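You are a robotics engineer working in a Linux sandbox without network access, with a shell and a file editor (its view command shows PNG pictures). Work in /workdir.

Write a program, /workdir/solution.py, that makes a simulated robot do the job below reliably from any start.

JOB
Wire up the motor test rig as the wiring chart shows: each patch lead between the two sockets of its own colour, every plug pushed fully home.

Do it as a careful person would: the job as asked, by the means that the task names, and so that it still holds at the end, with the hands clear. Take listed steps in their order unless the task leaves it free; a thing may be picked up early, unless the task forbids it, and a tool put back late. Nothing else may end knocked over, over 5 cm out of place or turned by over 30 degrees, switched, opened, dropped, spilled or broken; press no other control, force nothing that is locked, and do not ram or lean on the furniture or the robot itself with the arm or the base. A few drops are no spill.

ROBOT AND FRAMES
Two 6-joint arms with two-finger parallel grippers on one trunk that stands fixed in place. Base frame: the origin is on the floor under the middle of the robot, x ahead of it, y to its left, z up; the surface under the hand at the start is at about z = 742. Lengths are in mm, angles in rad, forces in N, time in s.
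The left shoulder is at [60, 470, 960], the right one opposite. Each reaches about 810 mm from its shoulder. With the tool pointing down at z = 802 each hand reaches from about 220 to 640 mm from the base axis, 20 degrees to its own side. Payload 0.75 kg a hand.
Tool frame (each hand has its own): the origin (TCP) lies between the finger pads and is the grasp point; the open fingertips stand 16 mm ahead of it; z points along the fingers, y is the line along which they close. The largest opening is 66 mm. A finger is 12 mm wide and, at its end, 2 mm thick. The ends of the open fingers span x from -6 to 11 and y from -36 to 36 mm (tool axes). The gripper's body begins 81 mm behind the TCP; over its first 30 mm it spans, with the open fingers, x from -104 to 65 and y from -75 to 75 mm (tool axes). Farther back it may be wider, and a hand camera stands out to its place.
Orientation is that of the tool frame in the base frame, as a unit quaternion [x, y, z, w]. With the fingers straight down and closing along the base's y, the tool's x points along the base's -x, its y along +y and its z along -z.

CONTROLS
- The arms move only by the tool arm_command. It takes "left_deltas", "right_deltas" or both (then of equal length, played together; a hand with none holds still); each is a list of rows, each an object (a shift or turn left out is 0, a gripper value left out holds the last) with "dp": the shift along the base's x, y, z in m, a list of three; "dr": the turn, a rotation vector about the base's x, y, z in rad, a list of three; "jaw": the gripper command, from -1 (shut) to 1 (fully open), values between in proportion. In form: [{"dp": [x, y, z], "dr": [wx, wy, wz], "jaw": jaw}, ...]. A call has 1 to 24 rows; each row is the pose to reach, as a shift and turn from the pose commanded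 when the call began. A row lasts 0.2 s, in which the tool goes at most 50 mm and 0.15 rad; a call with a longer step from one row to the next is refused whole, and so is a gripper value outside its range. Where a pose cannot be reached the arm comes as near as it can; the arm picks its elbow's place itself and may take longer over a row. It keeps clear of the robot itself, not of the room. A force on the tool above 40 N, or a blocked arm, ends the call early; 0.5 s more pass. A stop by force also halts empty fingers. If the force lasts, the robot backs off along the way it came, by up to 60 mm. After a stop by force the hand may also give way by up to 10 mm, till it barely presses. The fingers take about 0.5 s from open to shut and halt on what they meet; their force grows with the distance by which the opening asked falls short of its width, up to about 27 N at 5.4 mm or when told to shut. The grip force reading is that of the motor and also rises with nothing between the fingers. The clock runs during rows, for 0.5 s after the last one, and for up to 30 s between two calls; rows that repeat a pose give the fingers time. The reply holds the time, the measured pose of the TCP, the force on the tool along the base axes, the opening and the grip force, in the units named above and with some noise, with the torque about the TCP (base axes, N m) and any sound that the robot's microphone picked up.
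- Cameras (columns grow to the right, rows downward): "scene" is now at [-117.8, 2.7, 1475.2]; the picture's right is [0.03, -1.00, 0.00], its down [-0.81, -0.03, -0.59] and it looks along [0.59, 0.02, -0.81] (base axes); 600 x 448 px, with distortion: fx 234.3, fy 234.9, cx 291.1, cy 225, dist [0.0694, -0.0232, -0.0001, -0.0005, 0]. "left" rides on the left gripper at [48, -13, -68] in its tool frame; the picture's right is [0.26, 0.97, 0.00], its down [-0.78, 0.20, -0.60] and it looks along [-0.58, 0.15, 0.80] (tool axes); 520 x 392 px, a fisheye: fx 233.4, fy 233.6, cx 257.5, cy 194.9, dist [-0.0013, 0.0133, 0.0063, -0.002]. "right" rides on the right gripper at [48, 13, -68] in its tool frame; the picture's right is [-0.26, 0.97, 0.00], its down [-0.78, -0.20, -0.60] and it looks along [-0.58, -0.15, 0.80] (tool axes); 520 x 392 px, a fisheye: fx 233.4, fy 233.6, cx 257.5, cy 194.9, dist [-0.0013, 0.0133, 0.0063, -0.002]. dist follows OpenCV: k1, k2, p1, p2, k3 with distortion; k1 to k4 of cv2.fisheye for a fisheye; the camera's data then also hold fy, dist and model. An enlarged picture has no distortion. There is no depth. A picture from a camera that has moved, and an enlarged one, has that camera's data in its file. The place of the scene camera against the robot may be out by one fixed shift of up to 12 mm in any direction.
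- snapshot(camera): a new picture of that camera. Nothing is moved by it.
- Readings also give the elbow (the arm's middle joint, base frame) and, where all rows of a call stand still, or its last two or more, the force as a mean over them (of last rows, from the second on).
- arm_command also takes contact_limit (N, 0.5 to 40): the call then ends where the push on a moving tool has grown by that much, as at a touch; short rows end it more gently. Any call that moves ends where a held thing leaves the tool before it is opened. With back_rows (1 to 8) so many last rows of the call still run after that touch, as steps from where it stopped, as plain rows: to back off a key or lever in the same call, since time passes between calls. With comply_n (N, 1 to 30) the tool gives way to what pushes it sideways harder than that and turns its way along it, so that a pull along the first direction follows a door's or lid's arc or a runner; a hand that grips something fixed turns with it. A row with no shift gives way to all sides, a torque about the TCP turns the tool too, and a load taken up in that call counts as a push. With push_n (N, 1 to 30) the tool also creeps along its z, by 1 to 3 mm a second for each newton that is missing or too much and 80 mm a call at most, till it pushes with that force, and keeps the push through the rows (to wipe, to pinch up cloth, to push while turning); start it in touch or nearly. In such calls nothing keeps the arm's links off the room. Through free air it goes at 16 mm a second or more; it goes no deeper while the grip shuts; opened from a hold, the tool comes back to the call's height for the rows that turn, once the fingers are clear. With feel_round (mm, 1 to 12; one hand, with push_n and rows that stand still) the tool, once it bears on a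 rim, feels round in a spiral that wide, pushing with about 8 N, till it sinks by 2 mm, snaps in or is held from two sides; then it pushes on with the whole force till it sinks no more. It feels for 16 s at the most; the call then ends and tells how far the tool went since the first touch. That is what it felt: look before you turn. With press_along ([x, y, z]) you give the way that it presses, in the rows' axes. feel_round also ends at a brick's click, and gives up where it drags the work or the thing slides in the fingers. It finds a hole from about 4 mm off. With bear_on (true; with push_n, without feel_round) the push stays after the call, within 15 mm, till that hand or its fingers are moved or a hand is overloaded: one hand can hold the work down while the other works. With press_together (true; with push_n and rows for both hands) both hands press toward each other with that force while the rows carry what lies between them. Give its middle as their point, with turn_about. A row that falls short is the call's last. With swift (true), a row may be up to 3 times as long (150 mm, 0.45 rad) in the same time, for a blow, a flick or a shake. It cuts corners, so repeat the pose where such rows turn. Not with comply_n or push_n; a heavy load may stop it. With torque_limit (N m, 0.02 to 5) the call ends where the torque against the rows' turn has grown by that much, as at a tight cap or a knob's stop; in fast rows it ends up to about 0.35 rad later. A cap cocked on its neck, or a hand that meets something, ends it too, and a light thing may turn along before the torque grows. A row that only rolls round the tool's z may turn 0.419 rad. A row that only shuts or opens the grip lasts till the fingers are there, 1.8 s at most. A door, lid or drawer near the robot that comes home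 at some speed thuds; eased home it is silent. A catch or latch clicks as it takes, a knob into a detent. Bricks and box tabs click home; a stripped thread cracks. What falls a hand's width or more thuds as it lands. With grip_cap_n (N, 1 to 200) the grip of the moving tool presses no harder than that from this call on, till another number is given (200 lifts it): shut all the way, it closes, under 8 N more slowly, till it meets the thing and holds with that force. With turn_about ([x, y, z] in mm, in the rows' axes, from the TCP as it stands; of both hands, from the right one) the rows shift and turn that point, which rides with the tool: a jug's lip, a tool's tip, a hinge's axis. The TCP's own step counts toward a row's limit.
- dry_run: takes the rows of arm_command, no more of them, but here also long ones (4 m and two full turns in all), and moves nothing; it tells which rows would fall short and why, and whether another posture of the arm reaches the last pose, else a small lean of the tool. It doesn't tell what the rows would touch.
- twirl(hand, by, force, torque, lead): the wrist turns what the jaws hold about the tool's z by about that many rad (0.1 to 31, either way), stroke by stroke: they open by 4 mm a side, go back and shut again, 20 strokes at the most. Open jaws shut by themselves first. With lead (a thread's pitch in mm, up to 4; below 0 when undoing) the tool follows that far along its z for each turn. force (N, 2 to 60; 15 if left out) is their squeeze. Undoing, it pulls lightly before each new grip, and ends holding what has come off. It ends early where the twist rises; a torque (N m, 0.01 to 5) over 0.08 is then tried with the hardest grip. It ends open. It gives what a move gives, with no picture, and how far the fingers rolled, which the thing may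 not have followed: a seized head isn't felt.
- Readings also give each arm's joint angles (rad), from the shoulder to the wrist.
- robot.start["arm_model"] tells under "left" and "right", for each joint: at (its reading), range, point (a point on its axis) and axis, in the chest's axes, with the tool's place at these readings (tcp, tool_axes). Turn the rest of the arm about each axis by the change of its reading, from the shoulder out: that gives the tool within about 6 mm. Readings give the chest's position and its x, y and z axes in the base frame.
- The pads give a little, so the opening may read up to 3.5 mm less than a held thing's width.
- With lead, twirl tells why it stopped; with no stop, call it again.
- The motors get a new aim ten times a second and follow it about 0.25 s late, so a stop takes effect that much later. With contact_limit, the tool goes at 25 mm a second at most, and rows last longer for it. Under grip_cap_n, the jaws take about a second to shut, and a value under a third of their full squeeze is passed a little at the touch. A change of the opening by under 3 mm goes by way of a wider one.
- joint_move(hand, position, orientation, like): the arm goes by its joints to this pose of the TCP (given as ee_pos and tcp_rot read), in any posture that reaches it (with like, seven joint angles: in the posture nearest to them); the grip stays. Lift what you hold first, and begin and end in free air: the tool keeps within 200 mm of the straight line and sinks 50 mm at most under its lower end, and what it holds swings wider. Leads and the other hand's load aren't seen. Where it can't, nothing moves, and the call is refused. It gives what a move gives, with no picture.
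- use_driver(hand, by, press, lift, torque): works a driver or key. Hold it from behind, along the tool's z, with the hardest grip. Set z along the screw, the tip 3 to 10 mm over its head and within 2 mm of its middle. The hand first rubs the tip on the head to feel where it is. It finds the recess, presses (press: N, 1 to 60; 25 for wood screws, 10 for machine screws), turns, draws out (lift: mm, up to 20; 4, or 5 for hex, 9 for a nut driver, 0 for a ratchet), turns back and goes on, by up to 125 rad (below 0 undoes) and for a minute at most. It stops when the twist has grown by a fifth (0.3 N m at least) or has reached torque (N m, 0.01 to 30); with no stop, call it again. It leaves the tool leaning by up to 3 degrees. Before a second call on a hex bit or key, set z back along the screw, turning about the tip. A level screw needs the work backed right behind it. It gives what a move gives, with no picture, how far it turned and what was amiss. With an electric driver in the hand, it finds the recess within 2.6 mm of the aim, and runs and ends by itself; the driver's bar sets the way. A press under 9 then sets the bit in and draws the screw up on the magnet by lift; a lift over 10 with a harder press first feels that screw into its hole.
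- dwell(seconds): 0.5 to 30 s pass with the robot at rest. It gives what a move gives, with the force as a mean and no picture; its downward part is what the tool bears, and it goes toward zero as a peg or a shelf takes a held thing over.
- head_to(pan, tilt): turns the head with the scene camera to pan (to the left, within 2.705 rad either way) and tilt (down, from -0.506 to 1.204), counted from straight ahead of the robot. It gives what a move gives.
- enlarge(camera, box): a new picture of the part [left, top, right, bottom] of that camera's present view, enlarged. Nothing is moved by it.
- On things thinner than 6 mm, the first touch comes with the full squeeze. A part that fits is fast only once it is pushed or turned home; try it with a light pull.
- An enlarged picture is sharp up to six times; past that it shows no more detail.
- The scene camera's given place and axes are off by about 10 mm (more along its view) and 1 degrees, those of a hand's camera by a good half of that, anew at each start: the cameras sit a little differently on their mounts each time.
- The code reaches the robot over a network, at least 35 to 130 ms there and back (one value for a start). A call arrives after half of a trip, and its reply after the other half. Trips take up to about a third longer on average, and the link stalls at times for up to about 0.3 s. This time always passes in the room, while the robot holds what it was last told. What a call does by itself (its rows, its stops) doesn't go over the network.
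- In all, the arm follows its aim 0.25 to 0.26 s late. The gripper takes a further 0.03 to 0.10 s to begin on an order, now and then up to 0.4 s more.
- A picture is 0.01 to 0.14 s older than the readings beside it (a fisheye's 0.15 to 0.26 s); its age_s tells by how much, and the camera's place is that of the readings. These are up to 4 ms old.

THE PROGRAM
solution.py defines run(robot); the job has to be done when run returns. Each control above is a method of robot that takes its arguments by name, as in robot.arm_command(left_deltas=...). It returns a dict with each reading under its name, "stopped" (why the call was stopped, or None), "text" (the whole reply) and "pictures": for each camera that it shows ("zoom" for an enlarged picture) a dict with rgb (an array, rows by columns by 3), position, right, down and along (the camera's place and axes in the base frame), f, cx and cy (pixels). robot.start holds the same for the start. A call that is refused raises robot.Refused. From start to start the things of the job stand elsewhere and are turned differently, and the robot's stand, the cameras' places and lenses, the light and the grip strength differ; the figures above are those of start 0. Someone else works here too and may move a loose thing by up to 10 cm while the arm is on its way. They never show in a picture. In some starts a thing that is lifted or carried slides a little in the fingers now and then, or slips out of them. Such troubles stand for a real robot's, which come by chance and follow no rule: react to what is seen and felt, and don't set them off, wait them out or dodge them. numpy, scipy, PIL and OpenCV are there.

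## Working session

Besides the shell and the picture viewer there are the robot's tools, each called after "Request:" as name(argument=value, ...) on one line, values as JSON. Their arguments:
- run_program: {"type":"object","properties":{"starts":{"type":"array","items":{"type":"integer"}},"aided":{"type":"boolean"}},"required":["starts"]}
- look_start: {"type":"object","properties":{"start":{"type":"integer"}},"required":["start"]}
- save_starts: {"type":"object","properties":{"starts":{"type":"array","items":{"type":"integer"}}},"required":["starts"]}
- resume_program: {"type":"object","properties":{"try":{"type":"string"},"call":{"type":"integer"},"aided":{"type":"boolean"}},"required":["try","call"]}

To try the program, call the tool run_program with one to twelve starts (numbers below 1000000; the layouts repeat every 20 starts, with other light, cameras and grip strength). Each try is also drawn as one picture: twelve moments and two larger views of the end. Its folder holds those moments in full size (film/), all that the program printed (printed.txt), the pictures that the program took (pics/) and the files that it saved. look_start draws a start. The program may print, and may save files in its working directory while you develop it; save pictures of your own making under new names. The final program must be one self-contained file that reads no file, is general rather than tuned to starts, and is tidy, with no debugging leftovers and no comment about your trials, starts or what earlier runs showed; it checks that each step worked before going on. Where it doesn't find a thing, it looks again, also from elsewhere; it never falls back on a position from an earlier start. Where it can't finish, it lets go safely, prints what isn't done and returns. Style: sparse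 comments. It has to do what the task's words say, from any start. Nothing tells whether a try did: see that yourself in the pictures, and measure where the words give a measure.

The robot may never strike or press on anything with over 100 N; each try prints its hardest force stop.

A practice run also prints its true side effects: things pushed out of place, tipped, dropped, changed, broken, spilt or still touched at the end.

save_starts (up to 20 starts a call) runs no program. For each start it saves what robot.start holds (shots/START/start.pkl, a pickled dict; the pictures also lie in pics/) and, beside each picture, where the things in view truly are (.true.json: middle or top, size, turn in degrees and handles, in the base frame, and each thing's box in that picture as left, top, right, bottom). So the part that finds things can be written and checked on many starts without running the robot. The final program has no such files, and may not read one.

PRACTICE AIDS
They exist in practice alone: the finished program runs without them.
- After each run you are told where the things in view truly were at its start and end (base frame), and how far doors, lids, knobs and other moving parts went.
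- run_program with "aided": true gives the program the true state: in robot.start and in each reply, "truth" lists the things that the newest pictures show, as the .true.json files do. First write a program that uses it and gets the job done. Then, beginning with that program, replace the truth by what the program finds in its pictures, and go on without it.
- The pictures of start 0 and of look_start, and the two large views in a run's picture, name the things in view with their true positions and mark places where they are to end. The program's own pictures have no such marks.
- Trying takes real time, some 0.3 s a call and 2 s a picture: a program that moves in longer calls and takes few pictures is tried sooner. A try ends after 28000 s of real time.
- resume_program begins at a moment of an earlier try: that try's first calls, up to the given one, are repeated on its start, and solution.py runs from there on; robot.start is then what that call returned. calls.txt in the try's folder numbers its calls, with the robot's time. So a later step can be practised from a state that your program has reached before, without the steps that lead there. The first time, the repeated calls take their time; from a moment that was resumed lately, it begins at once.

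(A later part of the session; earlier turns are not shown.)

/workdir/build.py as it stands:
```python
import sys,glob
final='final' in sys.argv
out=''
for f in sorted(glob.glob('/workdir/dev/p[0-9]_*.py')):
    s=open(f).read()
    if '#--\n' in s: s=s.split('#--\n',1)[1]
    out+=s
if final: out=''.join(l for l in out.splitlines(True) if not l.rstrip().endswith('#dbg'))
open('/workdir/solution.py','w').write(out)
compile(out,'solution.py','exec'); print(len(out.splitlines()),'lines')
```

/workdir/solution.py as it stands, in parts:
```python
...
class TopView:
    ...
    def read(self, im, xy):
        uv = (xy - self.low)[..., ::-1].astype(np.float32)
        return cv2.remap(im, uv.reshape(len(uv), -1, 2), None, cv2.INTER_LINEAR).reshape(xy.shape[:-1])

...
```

```bash
cd /workdir; ls runs | grep '^036' ; cat dev/g6.py | head -40; wc -l solution.py
```

```text
036_start133
036_start134
036_start135
036_start136
036_start137
036_start138
036_start139
036_start140
036_start141
036_start142
036_start144
036_start208
import sys; sys.path.insert(0,'dev')
from rd import *
# close view of the sockets in the last look: g6.py run[:idx] ...
ims=[]
for a in sys.argv[1:]:
    run,*i=a.split(':'); d=list(notes('runs/'+run,('look',)))[int(i[0]) if i else -1][2]
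    S=d['S']; mid=S[:,1].mean()
    P=grid(np.array([S[0,0]+20,S[0,1]+20,SOCKET_Z]),-X,np.arange(0,90,0.4),-Y,np.arange(0,640,0.4))
    im,_=mosaic(d['views'],P)
    im=np.clip(255*(im/255)**0.8,0,255).astype(np.uint8).copy()
    for k,s in enumerate(S):
        st=d['stands'].get(k) or [np.nan]
        cv2.putText(im,'%.1f'%st[-1],(int((S[0,1]+20-s[1])/0.4)-14,14),0,0.5,(255,0,255),1,cv2.LINE_AA)
    cv2.putText(im,a,(5,220),0,0.6,(255,0,255),1,cv2.LINE_AA)
    ims.append(im)
tile(ims,1)
1580 solution.py
```

```bash
cd /workdir; python3 dev/g6.py 036_start139 036_start208 036_start133 036_start134 036_start135 036_start136 && cp view/b.png view/b1.png; python3 dev/g6.py 036_start137 036_start138 036_start140 036_start141 036_start142 036_start144 && cp view/b.png view/b2.png
```

```text
(no output)
```

View /workdir/view/b1.png

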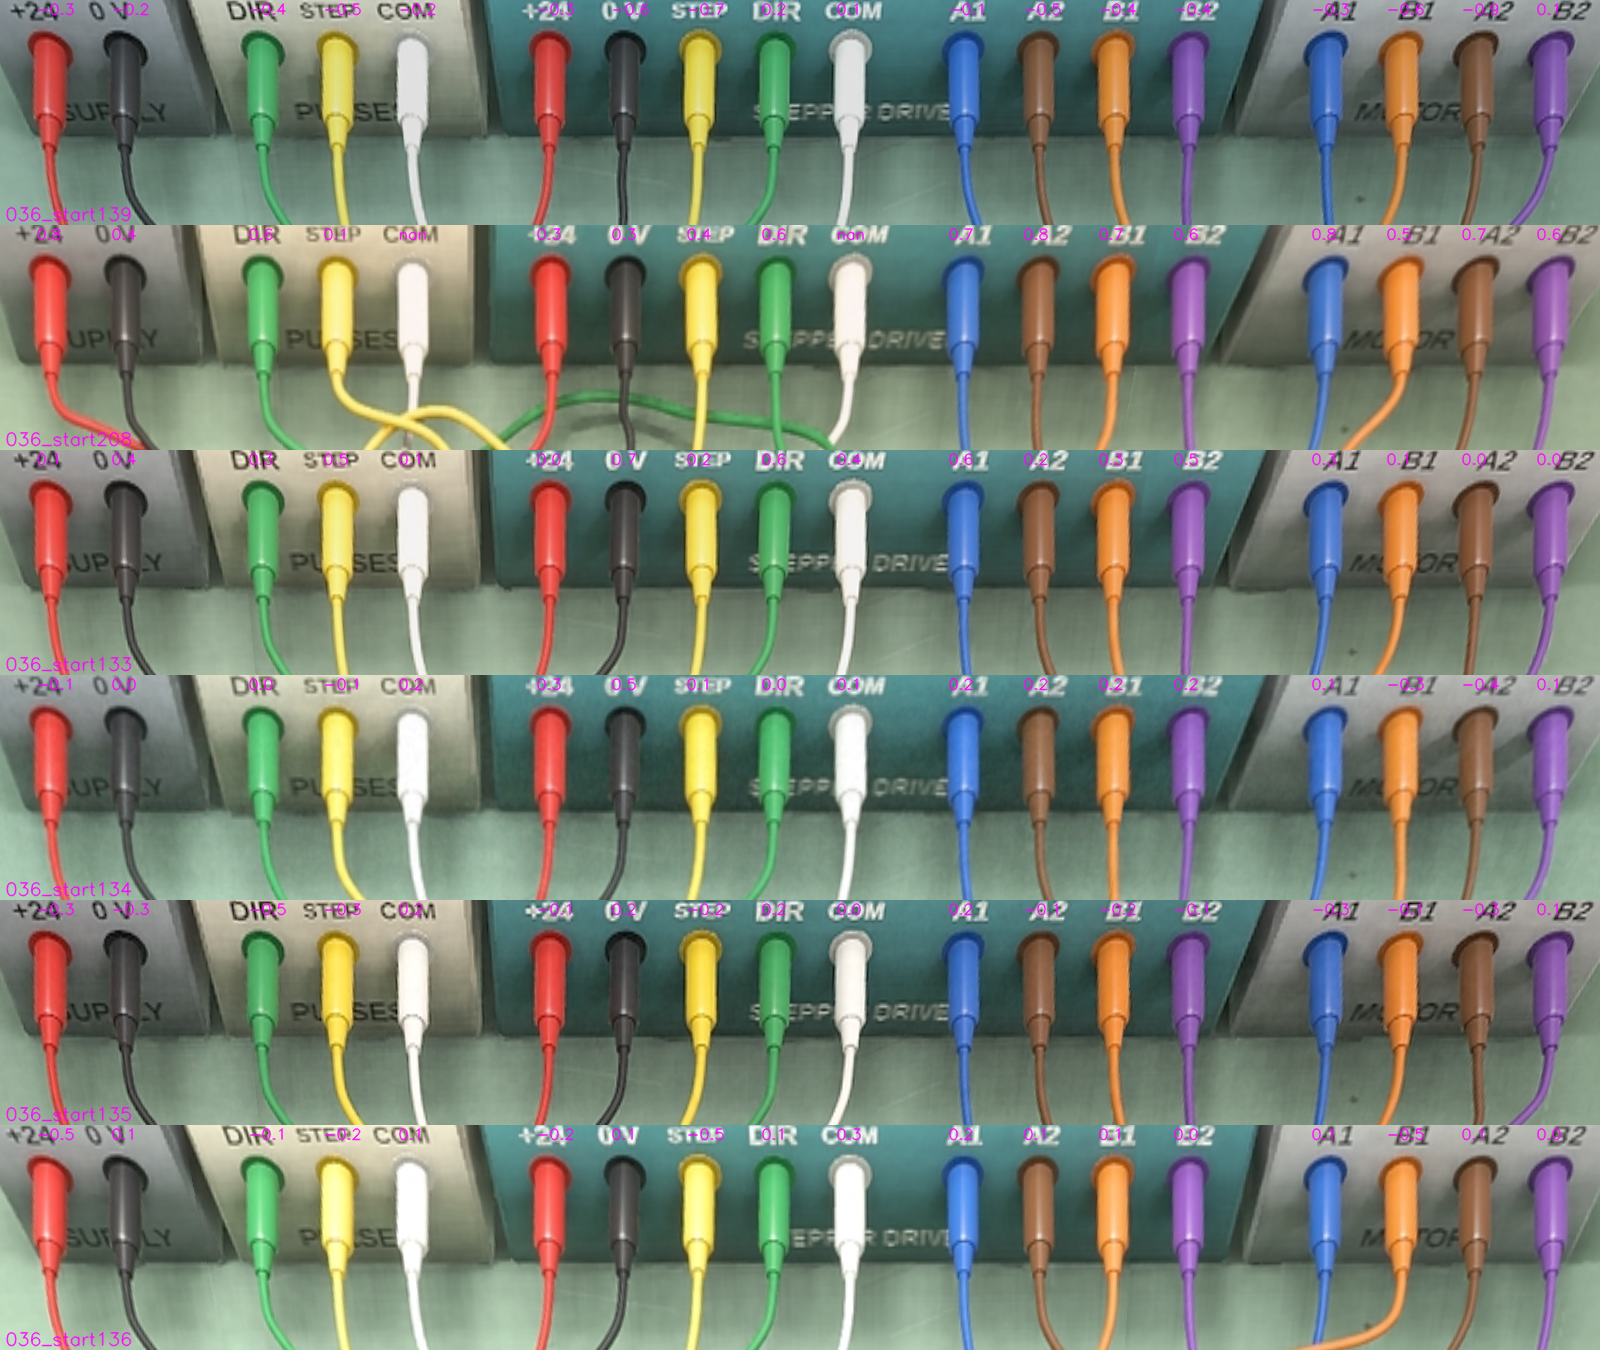

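View /workdir/view/b2.png

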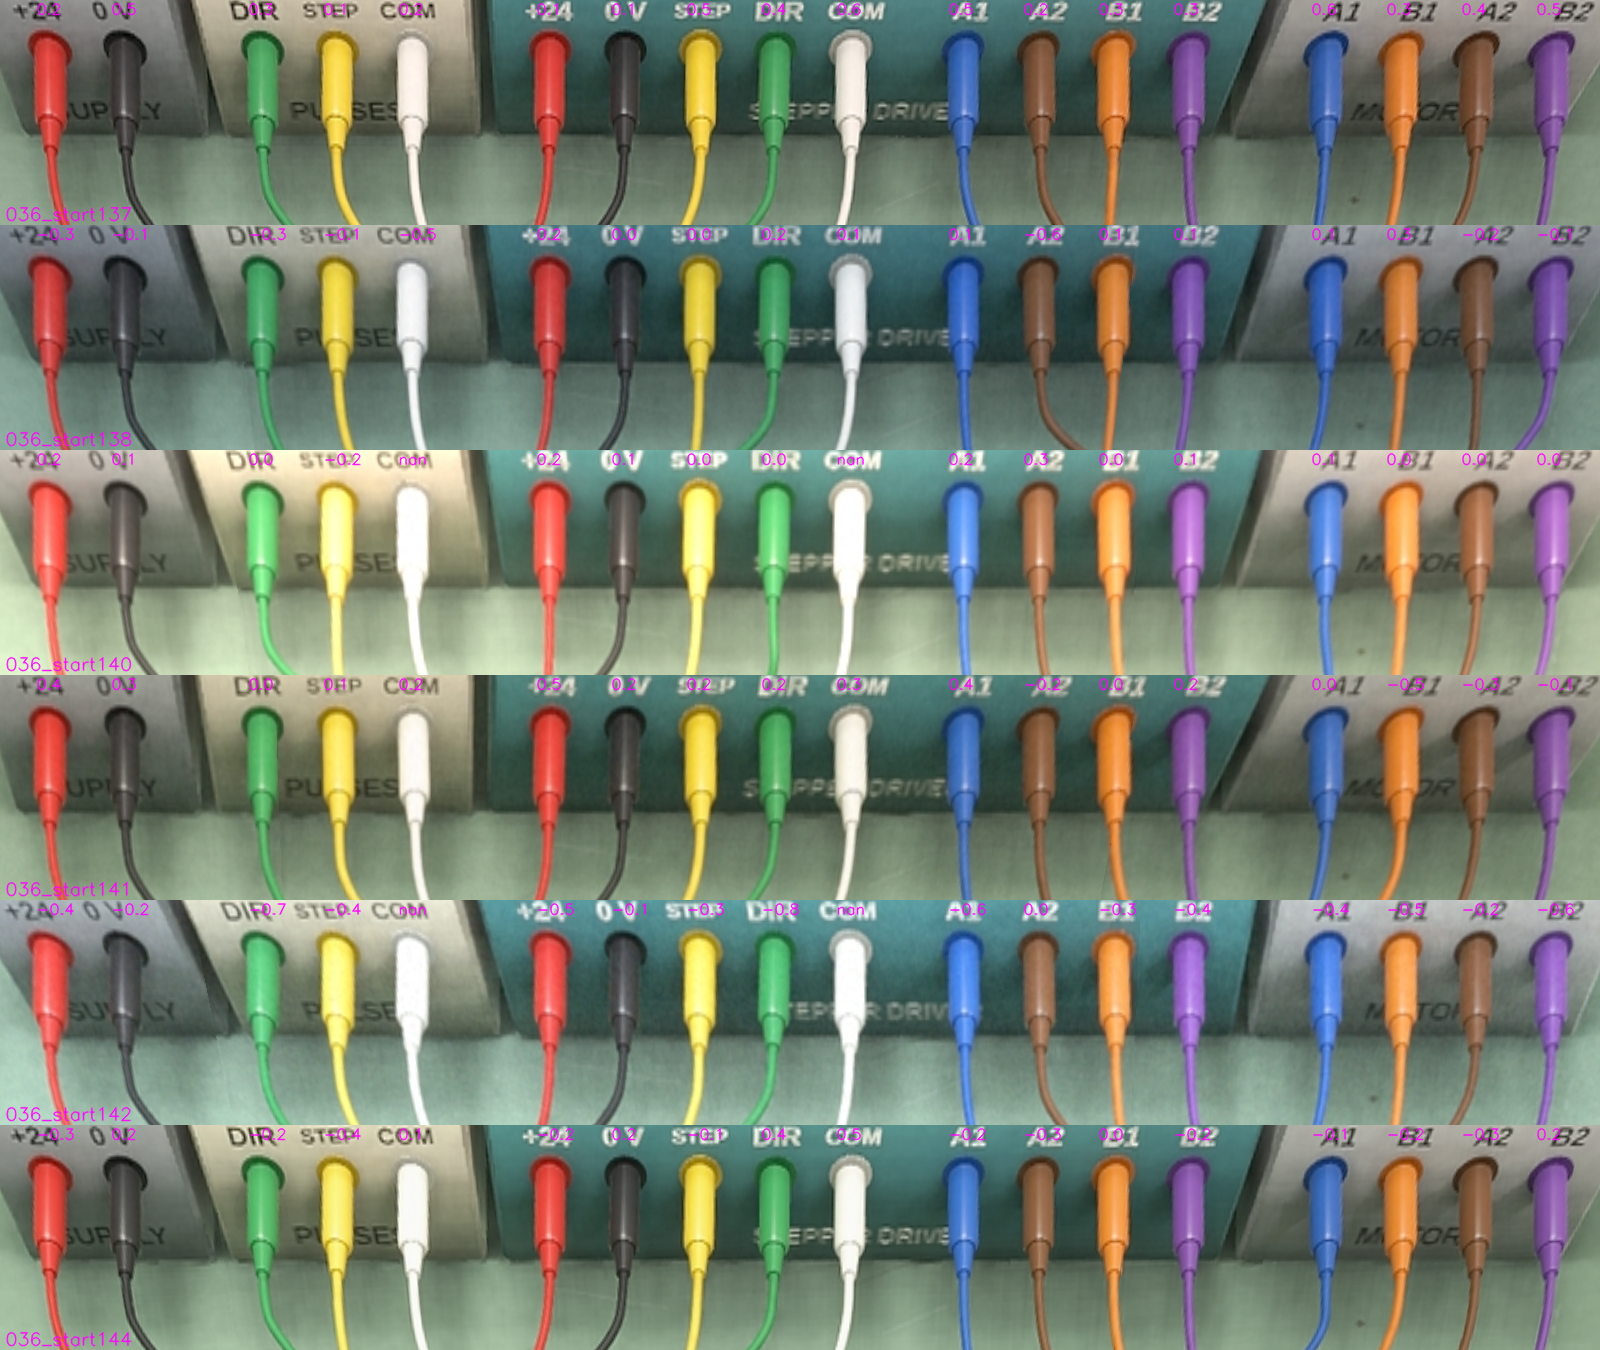

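```bash
cd /workdir; mkdir -p dev/old/p036 && cp dev/p[0-9]_*.py dev/old/p036/; python3 build.py final; wc -l solution.py; python3 -c "import ast;ast.parse(open('solution.py').read())"; grep -nE "DBG|dbg|log\(|note\(|pickle|open\(|truth|start ?[0-9]" solution.py; awk 'length>140' solution.py | wc -l; python3 -m pyflakes solution.py 2>&1 | head; sed -n 1,420p solution.py
```

```text
1517 lines
1517 solution.py
144:    tint = np.log(c[:, ::2] / c[:, 1:2])
152:    v = np.log(rgb / mat + 0.1) - np.float32(np.log(1.1))
646:        near, far = (np.log(view.sample(P + d * X)[0].mean(-1) + 15) for d in (-0.8, 0.8))
0
python3.13: No module named pyflakes
from collections import Counter, defaultdict, namedtuple
from contextlib import suppress
from itertools import combinations, product

import cv2
import numpy as np
from scipy.optimize import least_squares
from scipy.spatial.transform import Rotation as Rot

# Lengths in mm. The world frame is the base frame, tied to the rig as the scene camera sees it.
TABLE = 742.0
SOCKET_Z = TABLE + 42.0
DISC_R = 8.5
SOCKETS = [('red', 0), ('black', 30), ('green', 85), ('yellow', 115), ('white', 145), ('red', 200), ('black', 230),
           ('yellow', 260), ('green', 290), ('white', 320), ('blue', 365), ('brown', 395), ('orange', 425),
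           ('purple', 455), ('blue', 510), ('orange', 540), ('brown', 570), ('purple', 600)]
ALONG = np.array([s[1] for s in SOCKETS], float)

# A plug's frame lies in the middle of its barrel, with x toward the pin.
BARREL_R, BARREL_END, PIN_END, TAIL_END = 5.95, 14.4, 30.4, -25.6
TAIL_R = (4.2, 2.8)
LYING_Z = TABLE + BARREL_R
CABLE = 330.0

# Log colour against the mat: red - green, blue - green, lightness.
TONES = dict(red=(1.3, 0.02, -0.45), green=(-0.62, -0.38, -0.4), yellow=(0.34, -1.08, 0.0), orange=(0.72, -0.62, -0.15),
             blue=(-0.32, 0.73, -0.34), purple=(0.58, 0.82, -0.2), brown=(0.48, -0.17, -0.7), black=(0.14, 0.1, -0.8),
             white=(0.17, 0.11, 0.4))
COLOURS = list(TONES)
# The colours whose shaded side or edge can pass for another one.
SHADE_OF = dict(brown=('orange', 'yellow', 'red'), orange=('yellow',), red=('orange',), black=[c for c in TONES if c != 'black'])
X, Y, Z = np.eye(3)


def rot(v):
    return cv2.Rodrigues(np.array(v, float))[0]


def rotvec(R):
    return Rot.from_matrix(R).as_rotvec()


def frame(R=np.eye(3), p=(0, 0, 0)):
    T = np.eye(4)
    T[:3, :3], T[:3, 3] = R, p
    return T


def inverse(T):
    return frame(T[:3, :3].T, -T[:3, :3].T @ T[:3, 3])


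def apply(T, P):
    return np.asarray(P) @ T[:3, :3].T + T[:3, 3]


def unit(v):
    return v / (np.linalg.norm(v, axis=-1, keepdims=True) + 1e-12)


def nudge(T, x):
    return frame(rot(x[3:6]) @ T[:3, :3], T[:3, 3] + x[:3])


def shifted(T, d):
    return frame(p=d) @ T


def difference(a, b):
    return np.r_[a[:3, 3] - b[:3, 3], rotvec(a[:3, :3] @ b[:3, :3].T)]


def sigmoid(x):
    return 1 / (1 + np.exp(-np.clip(x, -30, 30)))


def grid(origin, a, us, b, vs):
    return origin + np.asarray(us)[:, None, None] * a + np.asarray(vs)[None, :, None] * b


def peak(m):
    i, j = np.unravel_index(np.argmax(m), m.shape)
    if not (0 < i < m.shape[0] - 1 and 0 < j < m.shape[1] - 1):
        return None

    def off(a, b, c):
        return 0.5 * (a - c) / min(a - 2 * b + c, -1e-9)
    return i + off(*m[i - 1:i + 2, j]), j + off(*m[i, j - 1:j + 2]), m[i, j]


class View:
    """A picture with the pose of its camera: `told` as given, `T` as corrected."""

    def __init__(self, pic):
        self.rgb = pic['rgb']
        self.f = np.array([pic['f'], pic.get('fy', pic['f'])])
        self.c = np.array([pic['cx'], pic['cy']])
        self.dist, self.fisheye = pic.get('dist'), pic.get('model') == 'fisheye'
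        axes = Rot.from_matrix(np.array([pic['right'], pic['down'], pic['along']]).T).as_matrix()
        self.T = self.told = frame(axes, pic['position'])

    def local(self, P):
        return (P - self.T[:3, 3]) @ self.T[:3, :3]

    def pixels(self, c):
        d = self.dist
        if self.fisheye:
            r = np.hypot(c[..., 0], c[..., 1]) + 1e-9
            t = np.arctan2(r, c[..., 2])
            k = t * np.polyval([*d[::-1], 1], t * t) / r
        else:
            k = 1 / np.maximum(c[..., 2], 1e-3)
            if d is not None:
                r2 = np.minimum((c[..., 0] ** 2 + c[..., 1] ** 2) * k * k, 3)
                k = k * (1 + d[0] * r2 + d[1] * r2 * r2)
        return c[..., :2] * k[..., None] * self.f + self.c

    def project(self, P):
        return self.pixels(self.local(P))

    def at(self, uv):
        uv = uv.astype(np.float32)
        h, w = self.rgb.shape[:2]
        ok = (uv[..., 0] >= 0) & (uv[..., 1] >= 0) & (uv[..., 0] <= w - 1) & (uv[..., 1] <= h - 1)
        return cv2.remap(self.rgb, uv, None, cv2.INTER_LINEAR, borderMode=cv2.BORDER_REPLICATE).astype(np.float32), ok

    def sample(self, P):
        return self.at(self.project(P))


def mosaic(views, P):
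    im, seen = np.zeros(P.shape, np.float32), np.zeros(P.shape[:2], bool)
    for v in views:
        a, ok = v.sample(P)
        im[ok] = a[ok]
        seen |= ok
    return im, seen


def mat_colour(rgb):
    """The colour of the well-lit mat, from a picture that shows more of it than of anything else."""
    c = rgb.reshape(-1, 3)[::7].astype(np.float32) + 1
    c = c[c[:, 1] >= 0.5 * np.percentile(c[:, 1], 80)]
    tint = np.log(c[:, ::2] / c[:, 1:2])
    tries = tint[::len(tint) // 100 + 1]
    near = np.linalg.norm(tint - tries[:, None], axis=2) < 0.06
    c = c[near[near.sum(1).argmax()]]
    return np.median(c[c[:, 1] >= np.percentile(c[:, 1], 30)], 0)


def tone(rgb, mat):
    v = np.log(rgb / mat + 0.1) - np.float32(np.log(1.1))
    return np.stack([v[..., 0] - v[..., 1], v[..., 2] - v[..., 1], v.mean(-1)], -1)


def unlikeness(t, centre, colour):
    """Squared distance of tones from a shade of a lead's colour, in standard deviations."""
    a, b, light = map(float, centre)
    m = float(np.hypot(a, b))
    along = (t[..., 0] * a + t[..., 1] * b) / m - m
    across = (t[..., 1] * a - t[..., 0] * b) / m
    dl = t[..., 2] - light
    if colour in ('black', 'white'):
        dl = np.maximum(dl if colour == 'black' else -dl, 0)
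        return (along / 0.07) ** 2 + (across / 0.06) ** 2 + (dl / (0.3 if colour == 'black' else 0.15)) ** 2
    return (along / (0.02 + 0.2 * m)) ** 2 + (across / (0.05 + 0.06 * m)) ** 2 + (dl / 0.4) ** 2


def memberships(rgb, mat, colours=COLOURS):
    """How far each pixel belongs to each of these colours of leads, or to the 'mat'."""
    t, like = tone(rgb, mat), {}
    for c, (a, b, light) in TONES.items():
        lit = 1.1 * np.exp(light + np.array([a, 0, b]) - (a + b) / 3) + 0.02
        shades = [TONES[c], tone(np.minimum(lit * mat, 255), mat)][:1 if c == 'black' else 2]
        like[c] = np.exp(-0.5 * np.minimum(np.min([unlikeness(t, s, c) for s in shades], 0), 60))
    like['yellow'] += (rgb[..., :2].min(-1) > 240) & (rgb[..., 2] < 185)  # its gloss in an overexposed picture
    dl = np.maximum(np.maximum(-0.7 - t[..., 2], t[..., 2] - 0.2), 0)
    like['mat'] = 2 * np.exp(-0.5 * np.minimum((t[..., 0] ** 2 + t[..., 1] ** 2) / 0.045 ** 2 + (dl / 0.15) ** 2, 60))
    total = sum(like.values()) + 0.01
    return {c: like[c] / total for c in colours}


def strange(rgb, mat, colour, own=True):
    """How far each pixel shows a lead, whatever the light on it. Where `own`, this colour doesn't count."""
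    return np.min([sum(m * np.logical_not(own) if c == colour else m for c, m in memberships(rgb, mat * light).items())
                   for light in (1.5, 1, 0.6, 0.35)], 0)


def socket_shapes(u, v):
    """What a socket on its panel is made of: ground, slope of the light, disc, hole and metal ring."""
    r = np.hypot(u, v)
    return np.stack([np.ones_like(r), v] + [sigmoid((a - r) / 0.3) for a in (DISC_R, 2.45, 3.25)], 1)


def disc_fit(im, step):
    """At each place of a face-on picture: the share of its variance that a socket explains, and the disc's colour."""
    n = int(12 / step)
    v, u = np.mgrid[-n:n + 1, -n:n + 1] * step
    r = np.hypot(u, v)
    use = r <= 12
    Q = np.linalg.qr(socket_shapes(u[use], v[use]))[0]

    def corr(img, w):
        k = np.zeros(r.shape, np.float32)
        k[use] = w
        return cv2.filter2D(img, -1, k)[n:-n, n:-n]
    im = im - 128
    parts = [(corr(im, q) ** 2).sum(-1) for q in Q.T]
    total = corr((im * im).sum(-1), 1) - parts[0] - parts[1]
    ring = (r[use] > 4) & (r[use] < 7.5)
    return sum(parts[2:]) / (np.maximum(total, 0) + 40 * use.sum()), corr(im, ring / ring.sum()) + 128, n


def match_row(views, mat, x, y, half, least, tolerance):
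    """Finds the row of sockets near the plane at x. Returns {socket: place on that plane}."""
    step = 0.75
    P = grid(np.array([x, y, SOCKET_Z]), -Z, np.arange(-110, 110, step), -Y, np.arange(-half, half, step))
    im, ok = mosaic(views, P)
    score, colour, n = disc_fit(im, step)
    hit = (score == cv2.dilate(score, np.ones((21, 21)))) & (score > 0.35) & ok[n:-n, n:-n]
    order = np.argsort(-score[hit])[:40]
    C, t = P[n:-n, n:-n][hit][order], tone(colour[hit][order], mat)
    hue = np.array([np.hypot(*(t[:, :2] - TONES[c][:2]).T) / (0.2 + 0.35 * np.hypot(*TONES[c][:2])) for c, _ in SOCKETS])
    pairs = np.argwhere(hue < 1)
    best, found = 0, {}
    for i, a in pairs:
        for j, b in pairs[pairs[:, 0] > i]:
            along = (C[b] - C[a]) / (ALONG[j] - ALONG[i])
            if 0.7 < -along[1] < 1.4 and abs(along[2]) < 0.2:
                d = np.linalg.norm((C[a] + np.outer(ALONG - ALONG[i], along))[:, None] - C, axis=2) + 99 * (hue > 1)
                good = np.flatnonzero(d.min(1) < tolerance)
                worth = (2 - d.min(1)[good] / tolerance).sum()
                if worth > best and len(good) >= least:
                    best, found = worth, {k: C[d[k].argmin()] for k in good}
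    return found


def depth_in(uv, corners):
    """How many pixels each point lies inside the hull of the corners."""
    hull = cv2.convexHull(corners.astype(np.float32))[:, 0]
    edge = unit(np.roll(hull, -1, 0) - hull)
    normal = np.stack([-edge[:, 1], edge[:, 0]], 1)
    return (uv @ normal.T - (hull * normal).sum(1)).min(-1)


def find_socket(view, centre, reach, hidden=(), least=0.45):
    """Where an empty socket shows within `reach` of its expected place, or None. `hidden` are bodies before it."""
    g = np.arange(-reach - 11, reach + 11, 0.5)
    P = grid(centre, Z, g, Y, g)
    uv = view.project(P)
    im, ok = view.at(uv)
    for corners in hidden:
        ok &= depth_in(uv, view.project(corners)) < -0.01 * view.f[0]
    rgb, (u, v) = im[ok], (P[ok] - centre)[:, 1:].T

    def misfit(c, use):
        A = socket_shapes(u[use] - c[0], v[use] - c[1])
        return [rgb[use] - B @ np.linalg.solve(B.T @ B + 1e-3 * np.eye(B.shape[1]), B.T @ rgb[use]) for B in (A, A[:, :2], A[:, :3])]

    def near(c, r=11):
        return np.hypot(u - c[0], v - c[1]) < r

    def merit(c):
        if near(c, 4).sum() < 60:
            return 0, 0
        full, ground, disc = [(e * e).sum() + 10 * len(e) for e in misfit(c, near(c))]
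        return 1 - full / ground, 1 - full / disc
    steps = np.arange(-reach, reach + 0.1, 1.5)
    c = max(((a, b) for a in steps for b in steps), key=lambda c: sum(merit(c)))
    if sum(merit(c)) > 0.3:
        use = near(c)
        c = least_squares(lambda x: misfit(x, use)[0].ravel(), c, loss='soft_l1', f_scale=8, xtol=1e-3, ftol=1e-4).x
    whole, core = merit(c)
    return centre + np.r_[0, c] if whole > least and core > least - 0.33 and np.abs(c).max() < reach + 1 else None


def find_rig(views):
    """The sockets' places, and the scene camera's pose corrected to agree with them."""
    v = views[1]
    eye = v.T[:3, 3]
    hits = match_row(views, mat_colour(v.rgb), 535.0, 0, 620, 12, 3)
    if not hits:
        return None
    K, P = list(hits), np.array(list(hits.values()))
    level = eye + (P - eye) * ((SOCKET_Z - eye[2]) / (P[:, 2] - eye[2]))[:, None]
    S = np.array([level[:, 0].mean(), (level[:, 1] + ALONG[K]).mean(), SOCKET_Z]) - np.outer(ALONG, Y)
    rays = unit(v.local(P))

    def cost(x):
        return np.r_[(unit(apply(inverse(nudge(v.told, x)), S[K])) - rays).ravel() / 3e-4, x[:3] / 10, x[3:] / 0.015]
    return S, nudge(v.told, least_squares(cost, np.zeros(6), x_scale=[1, 1, 1, .001, .001, .001]).x)


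def intrusion(tool):
    """How much too near to the robot's trunk the back of the hand comes."""
    return max(148 - apply(tool, [[100, 0, -90], [15, 0, -205]])[:, 0].min(), 0)


def finger(gap, side, length=30):
    """Corners of the last part of a finger in the tool frame; the first is the tip nearest to the camera."""
    edges = (6, -0.2, 0, 0.03), (6, 0.133, 0.8, 0.607), (-6, -0.133, 0, 0.03), (-6, -0.133, 0.8, 0.607)
    return np.array([[x + dx * s, side * (gap / 2 + y + dy * s), 16 - s] for s in (0, length) for x, dx, y, dy in edges])


def fingertips(gap):
    return np.array([finger(gap, side)[0] for side in (1, -1)])


def find_fingertip(view, tool, gap, side, reach):
    """The ray to a fingertip in the axes of an enlarged picture, or None."""
    corners = view.project(apply(tool, finger(gap, side)))
    n, m = int(view.f[0] * 0.07), int(view.f[0] * reach / 90)
    centre = np.round(corners[0])

    def window(k):
        return grid(centre, np.array([0, 1]), np.arange(-k, k + 1), np.array([1, 0]), np.arange(-k, k + 1))
    shape = sigmoid(-depth_in(window(n), corners) / 0.6).astype(np.float32)
    grey = view.at(window(n + m))[0].max(-1)
    p = peak(cv2.matchTemplate(np.minimum(grey, 0.8 * mat_colour(view.rgb)[1]), shape, cv2.TM_CCOEFF_NORMED))
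    if p is None or p[2] < 0.85:
        return None
    return unit(np.r_[(corners[0] + [p[1] - m, p[0] - m] - view.c) / view.f, 1])


def turns(axes, points, angles):
    """The transforms of turns about lines, for arrays of them."""
    R = Rot.from_rotvec((axes * angles[..., None]).reshape(-1, 3)).as_matrix().reshape(*angles.shape, 3, 3)
    T = np.zeros((*angles.shape, 4, 4))
    T[..., :3, :3], T[..., 3, 3] = R, 1
    T[..., :3, 3] = points - (R @ points[..., None])[..., 0]
    return T


class Geometry:
    """An arm's kinematics, and a model of how its true pose departs from its readings, learnt from its camera."""
    JOINTS = [0, 1, 3, 4, 5, 6]
    # Base shift, joint offsets, joint give under load, joint gains, camera shift and turn.
    SPREAD = np.r_[15, 15, 3, [0.035] * 6, [0.012] * 6, [0.004] * 6, [5] * 3, [0.009] * 3]

    def __init__(self, start, hand):
        model, chest = start['arm_model'][hand], np.array(start['chest position'])
        self.q0 = np.array(model['at'])[self.JOINTS]
        self.points = np.array(model['point'])[self.JOINTS] + chest
        self.axes = unit(np.array(model['axis'])[self.JOINTS])
        self.tool0 = frame(Rot.from_matrix(np.array(model['tool_axes']).T).as_matrix(), np.array(model['tcp']) + chest)
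        self.wrist = apply(inverse(self.tool0), self.points[4])
        _, axes, points = self.chain(np.zeros(6))
        upper, fore = points[2] - points[1], points[4] - points[2]
        self.signs, self.links = np.round(axes.sum(1)), np.linalg.norm([upper, fore], axis=1)
        self.crook = np.arctan2(upper[0], upper[2])
        self.mount = inverse(read_pose(start, hand)) @ View(start['pictures'][hand]).told
        self.x = np.zeros(len(self.SPREAD))
        self.postures, self.sights, self.tips = [], [], []

    def chain(self, q):
        T, axes, points = np.eye(4), [], []
        for a, p, step in zip(self.axes, self.points, turns(self.axes, self.points, q - self.q0)):
            axes.append(T[:3, :3] @ a)
            points.append(apply(T, p))
            T = T @ step
        return T @ self.tool0, np.array(axes), np.array(points)

    def angles(self, read):
        """The joint angles for a pose, with the elbow up and the wrist bent forward."""
        d = apply(read, self.wrist) - self.points[1]
        reach, lean, yaw = np.linalg.norm(d), np.arctan2(np.hypot(d[0], d[1]), d[2]), np.arctan2(d[1], d[0])
        up, down = np.arccos(np.clip((self.links ** 2 + reach ** 2 - self.links[::-1] ** 2) / (2 * self.links * reach), -1, 1))
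        M = (rot(Z * yaw) @ rot(Y * (lean + down))).T @ read[:3, :3]
        return self.signs * [yaw, lean - up - self.crook, up + down + self.crook,
                             np.arctan2(M[1, 2], M[0, 2]), np.arccos(np.clip(M[2, 2], -1, 1)), np.arctan2(M[2, 1], -M[2, 0])]

    def strain(self, goal, leeway=0.0):
        """The cost of a true pose near full stretch or a straight wrist; infinite where the arm mustn't go."""
        read = self.to_read(goal, 1)
        q, reach = np.abs(self.angles(read)), np.linalg.norm(apply(read, self.wrist) - self.points[1])
        if max((abs(reach - 394) - 194) / 150, abs(q[4] - 1.15) - 0.9, q[3] - 2.3, q[5] - 2.8) > leeway:
            return np.inf
        return max(reach - 545, 0) / 30 + max(0.45 - q[4], 0) * 5

    def posture(self, q):
        T, axes, points = self.chain(q)
        load = np.array([(points[4] + T[:3, 3]) / 2] * 3 + [T[:3, 3]] * 3)
        return axes, points, np.cross(axes, load - points)[:, 2] / 300, q - self.q0

    @staticmethod
    def departure(x, axes, points, lever, q):
        steps = turns(axes, points, x[3:9] + x[9:15] * lever + x[15:21] * q)
        T = frame(p=x[:3])
        for i in range(6):
            T = T @ steps[..., i, :, :]
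        return T

    def true(self, read, q):
        return self.departure(self.x, *self.posture(q)) @ read

    def to_read(self, goal, rounds=3):
        read = goal
        for _ in range(rounds):
            read = inverse(self.departure(self.x, *self.posture(self.angles(read)))) @ goal
        return read

    def place(self, view, q):
        """Corrects a hand picture's pose, and notes the true pose of the tool in it."""
        view.q, view.read = q, view.told @ inverse(self.mount)
        view.tool = self.true(view.read, q)
        view.T = view.tool @ nudge(self.mount, self.x[21:])
        return view

    def saw(self, view, found, known):
        """Notes that things at the `known` places show where the view would put `found`."""
        if len(known):
            self.postures.append((*self.posture(view.q), view.read))
        for a, b in zip(found, known):
            ray = view.local(a)
            self.sights.append((len(self.postures) - 1, unit(ray), b, (0.15 + np.linalg.norm(ray) / 1000) / np.linalg.norm(ray)))

    def learn(self):
        """Fits the model to all that was seen. Returns each sight's misfit, in standard deviations."""
        tip_rays, tip_places = np.reshape(self.tips, (-1, 2, 3)).transpose(1, 0, 2)
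        if self.sights:
```

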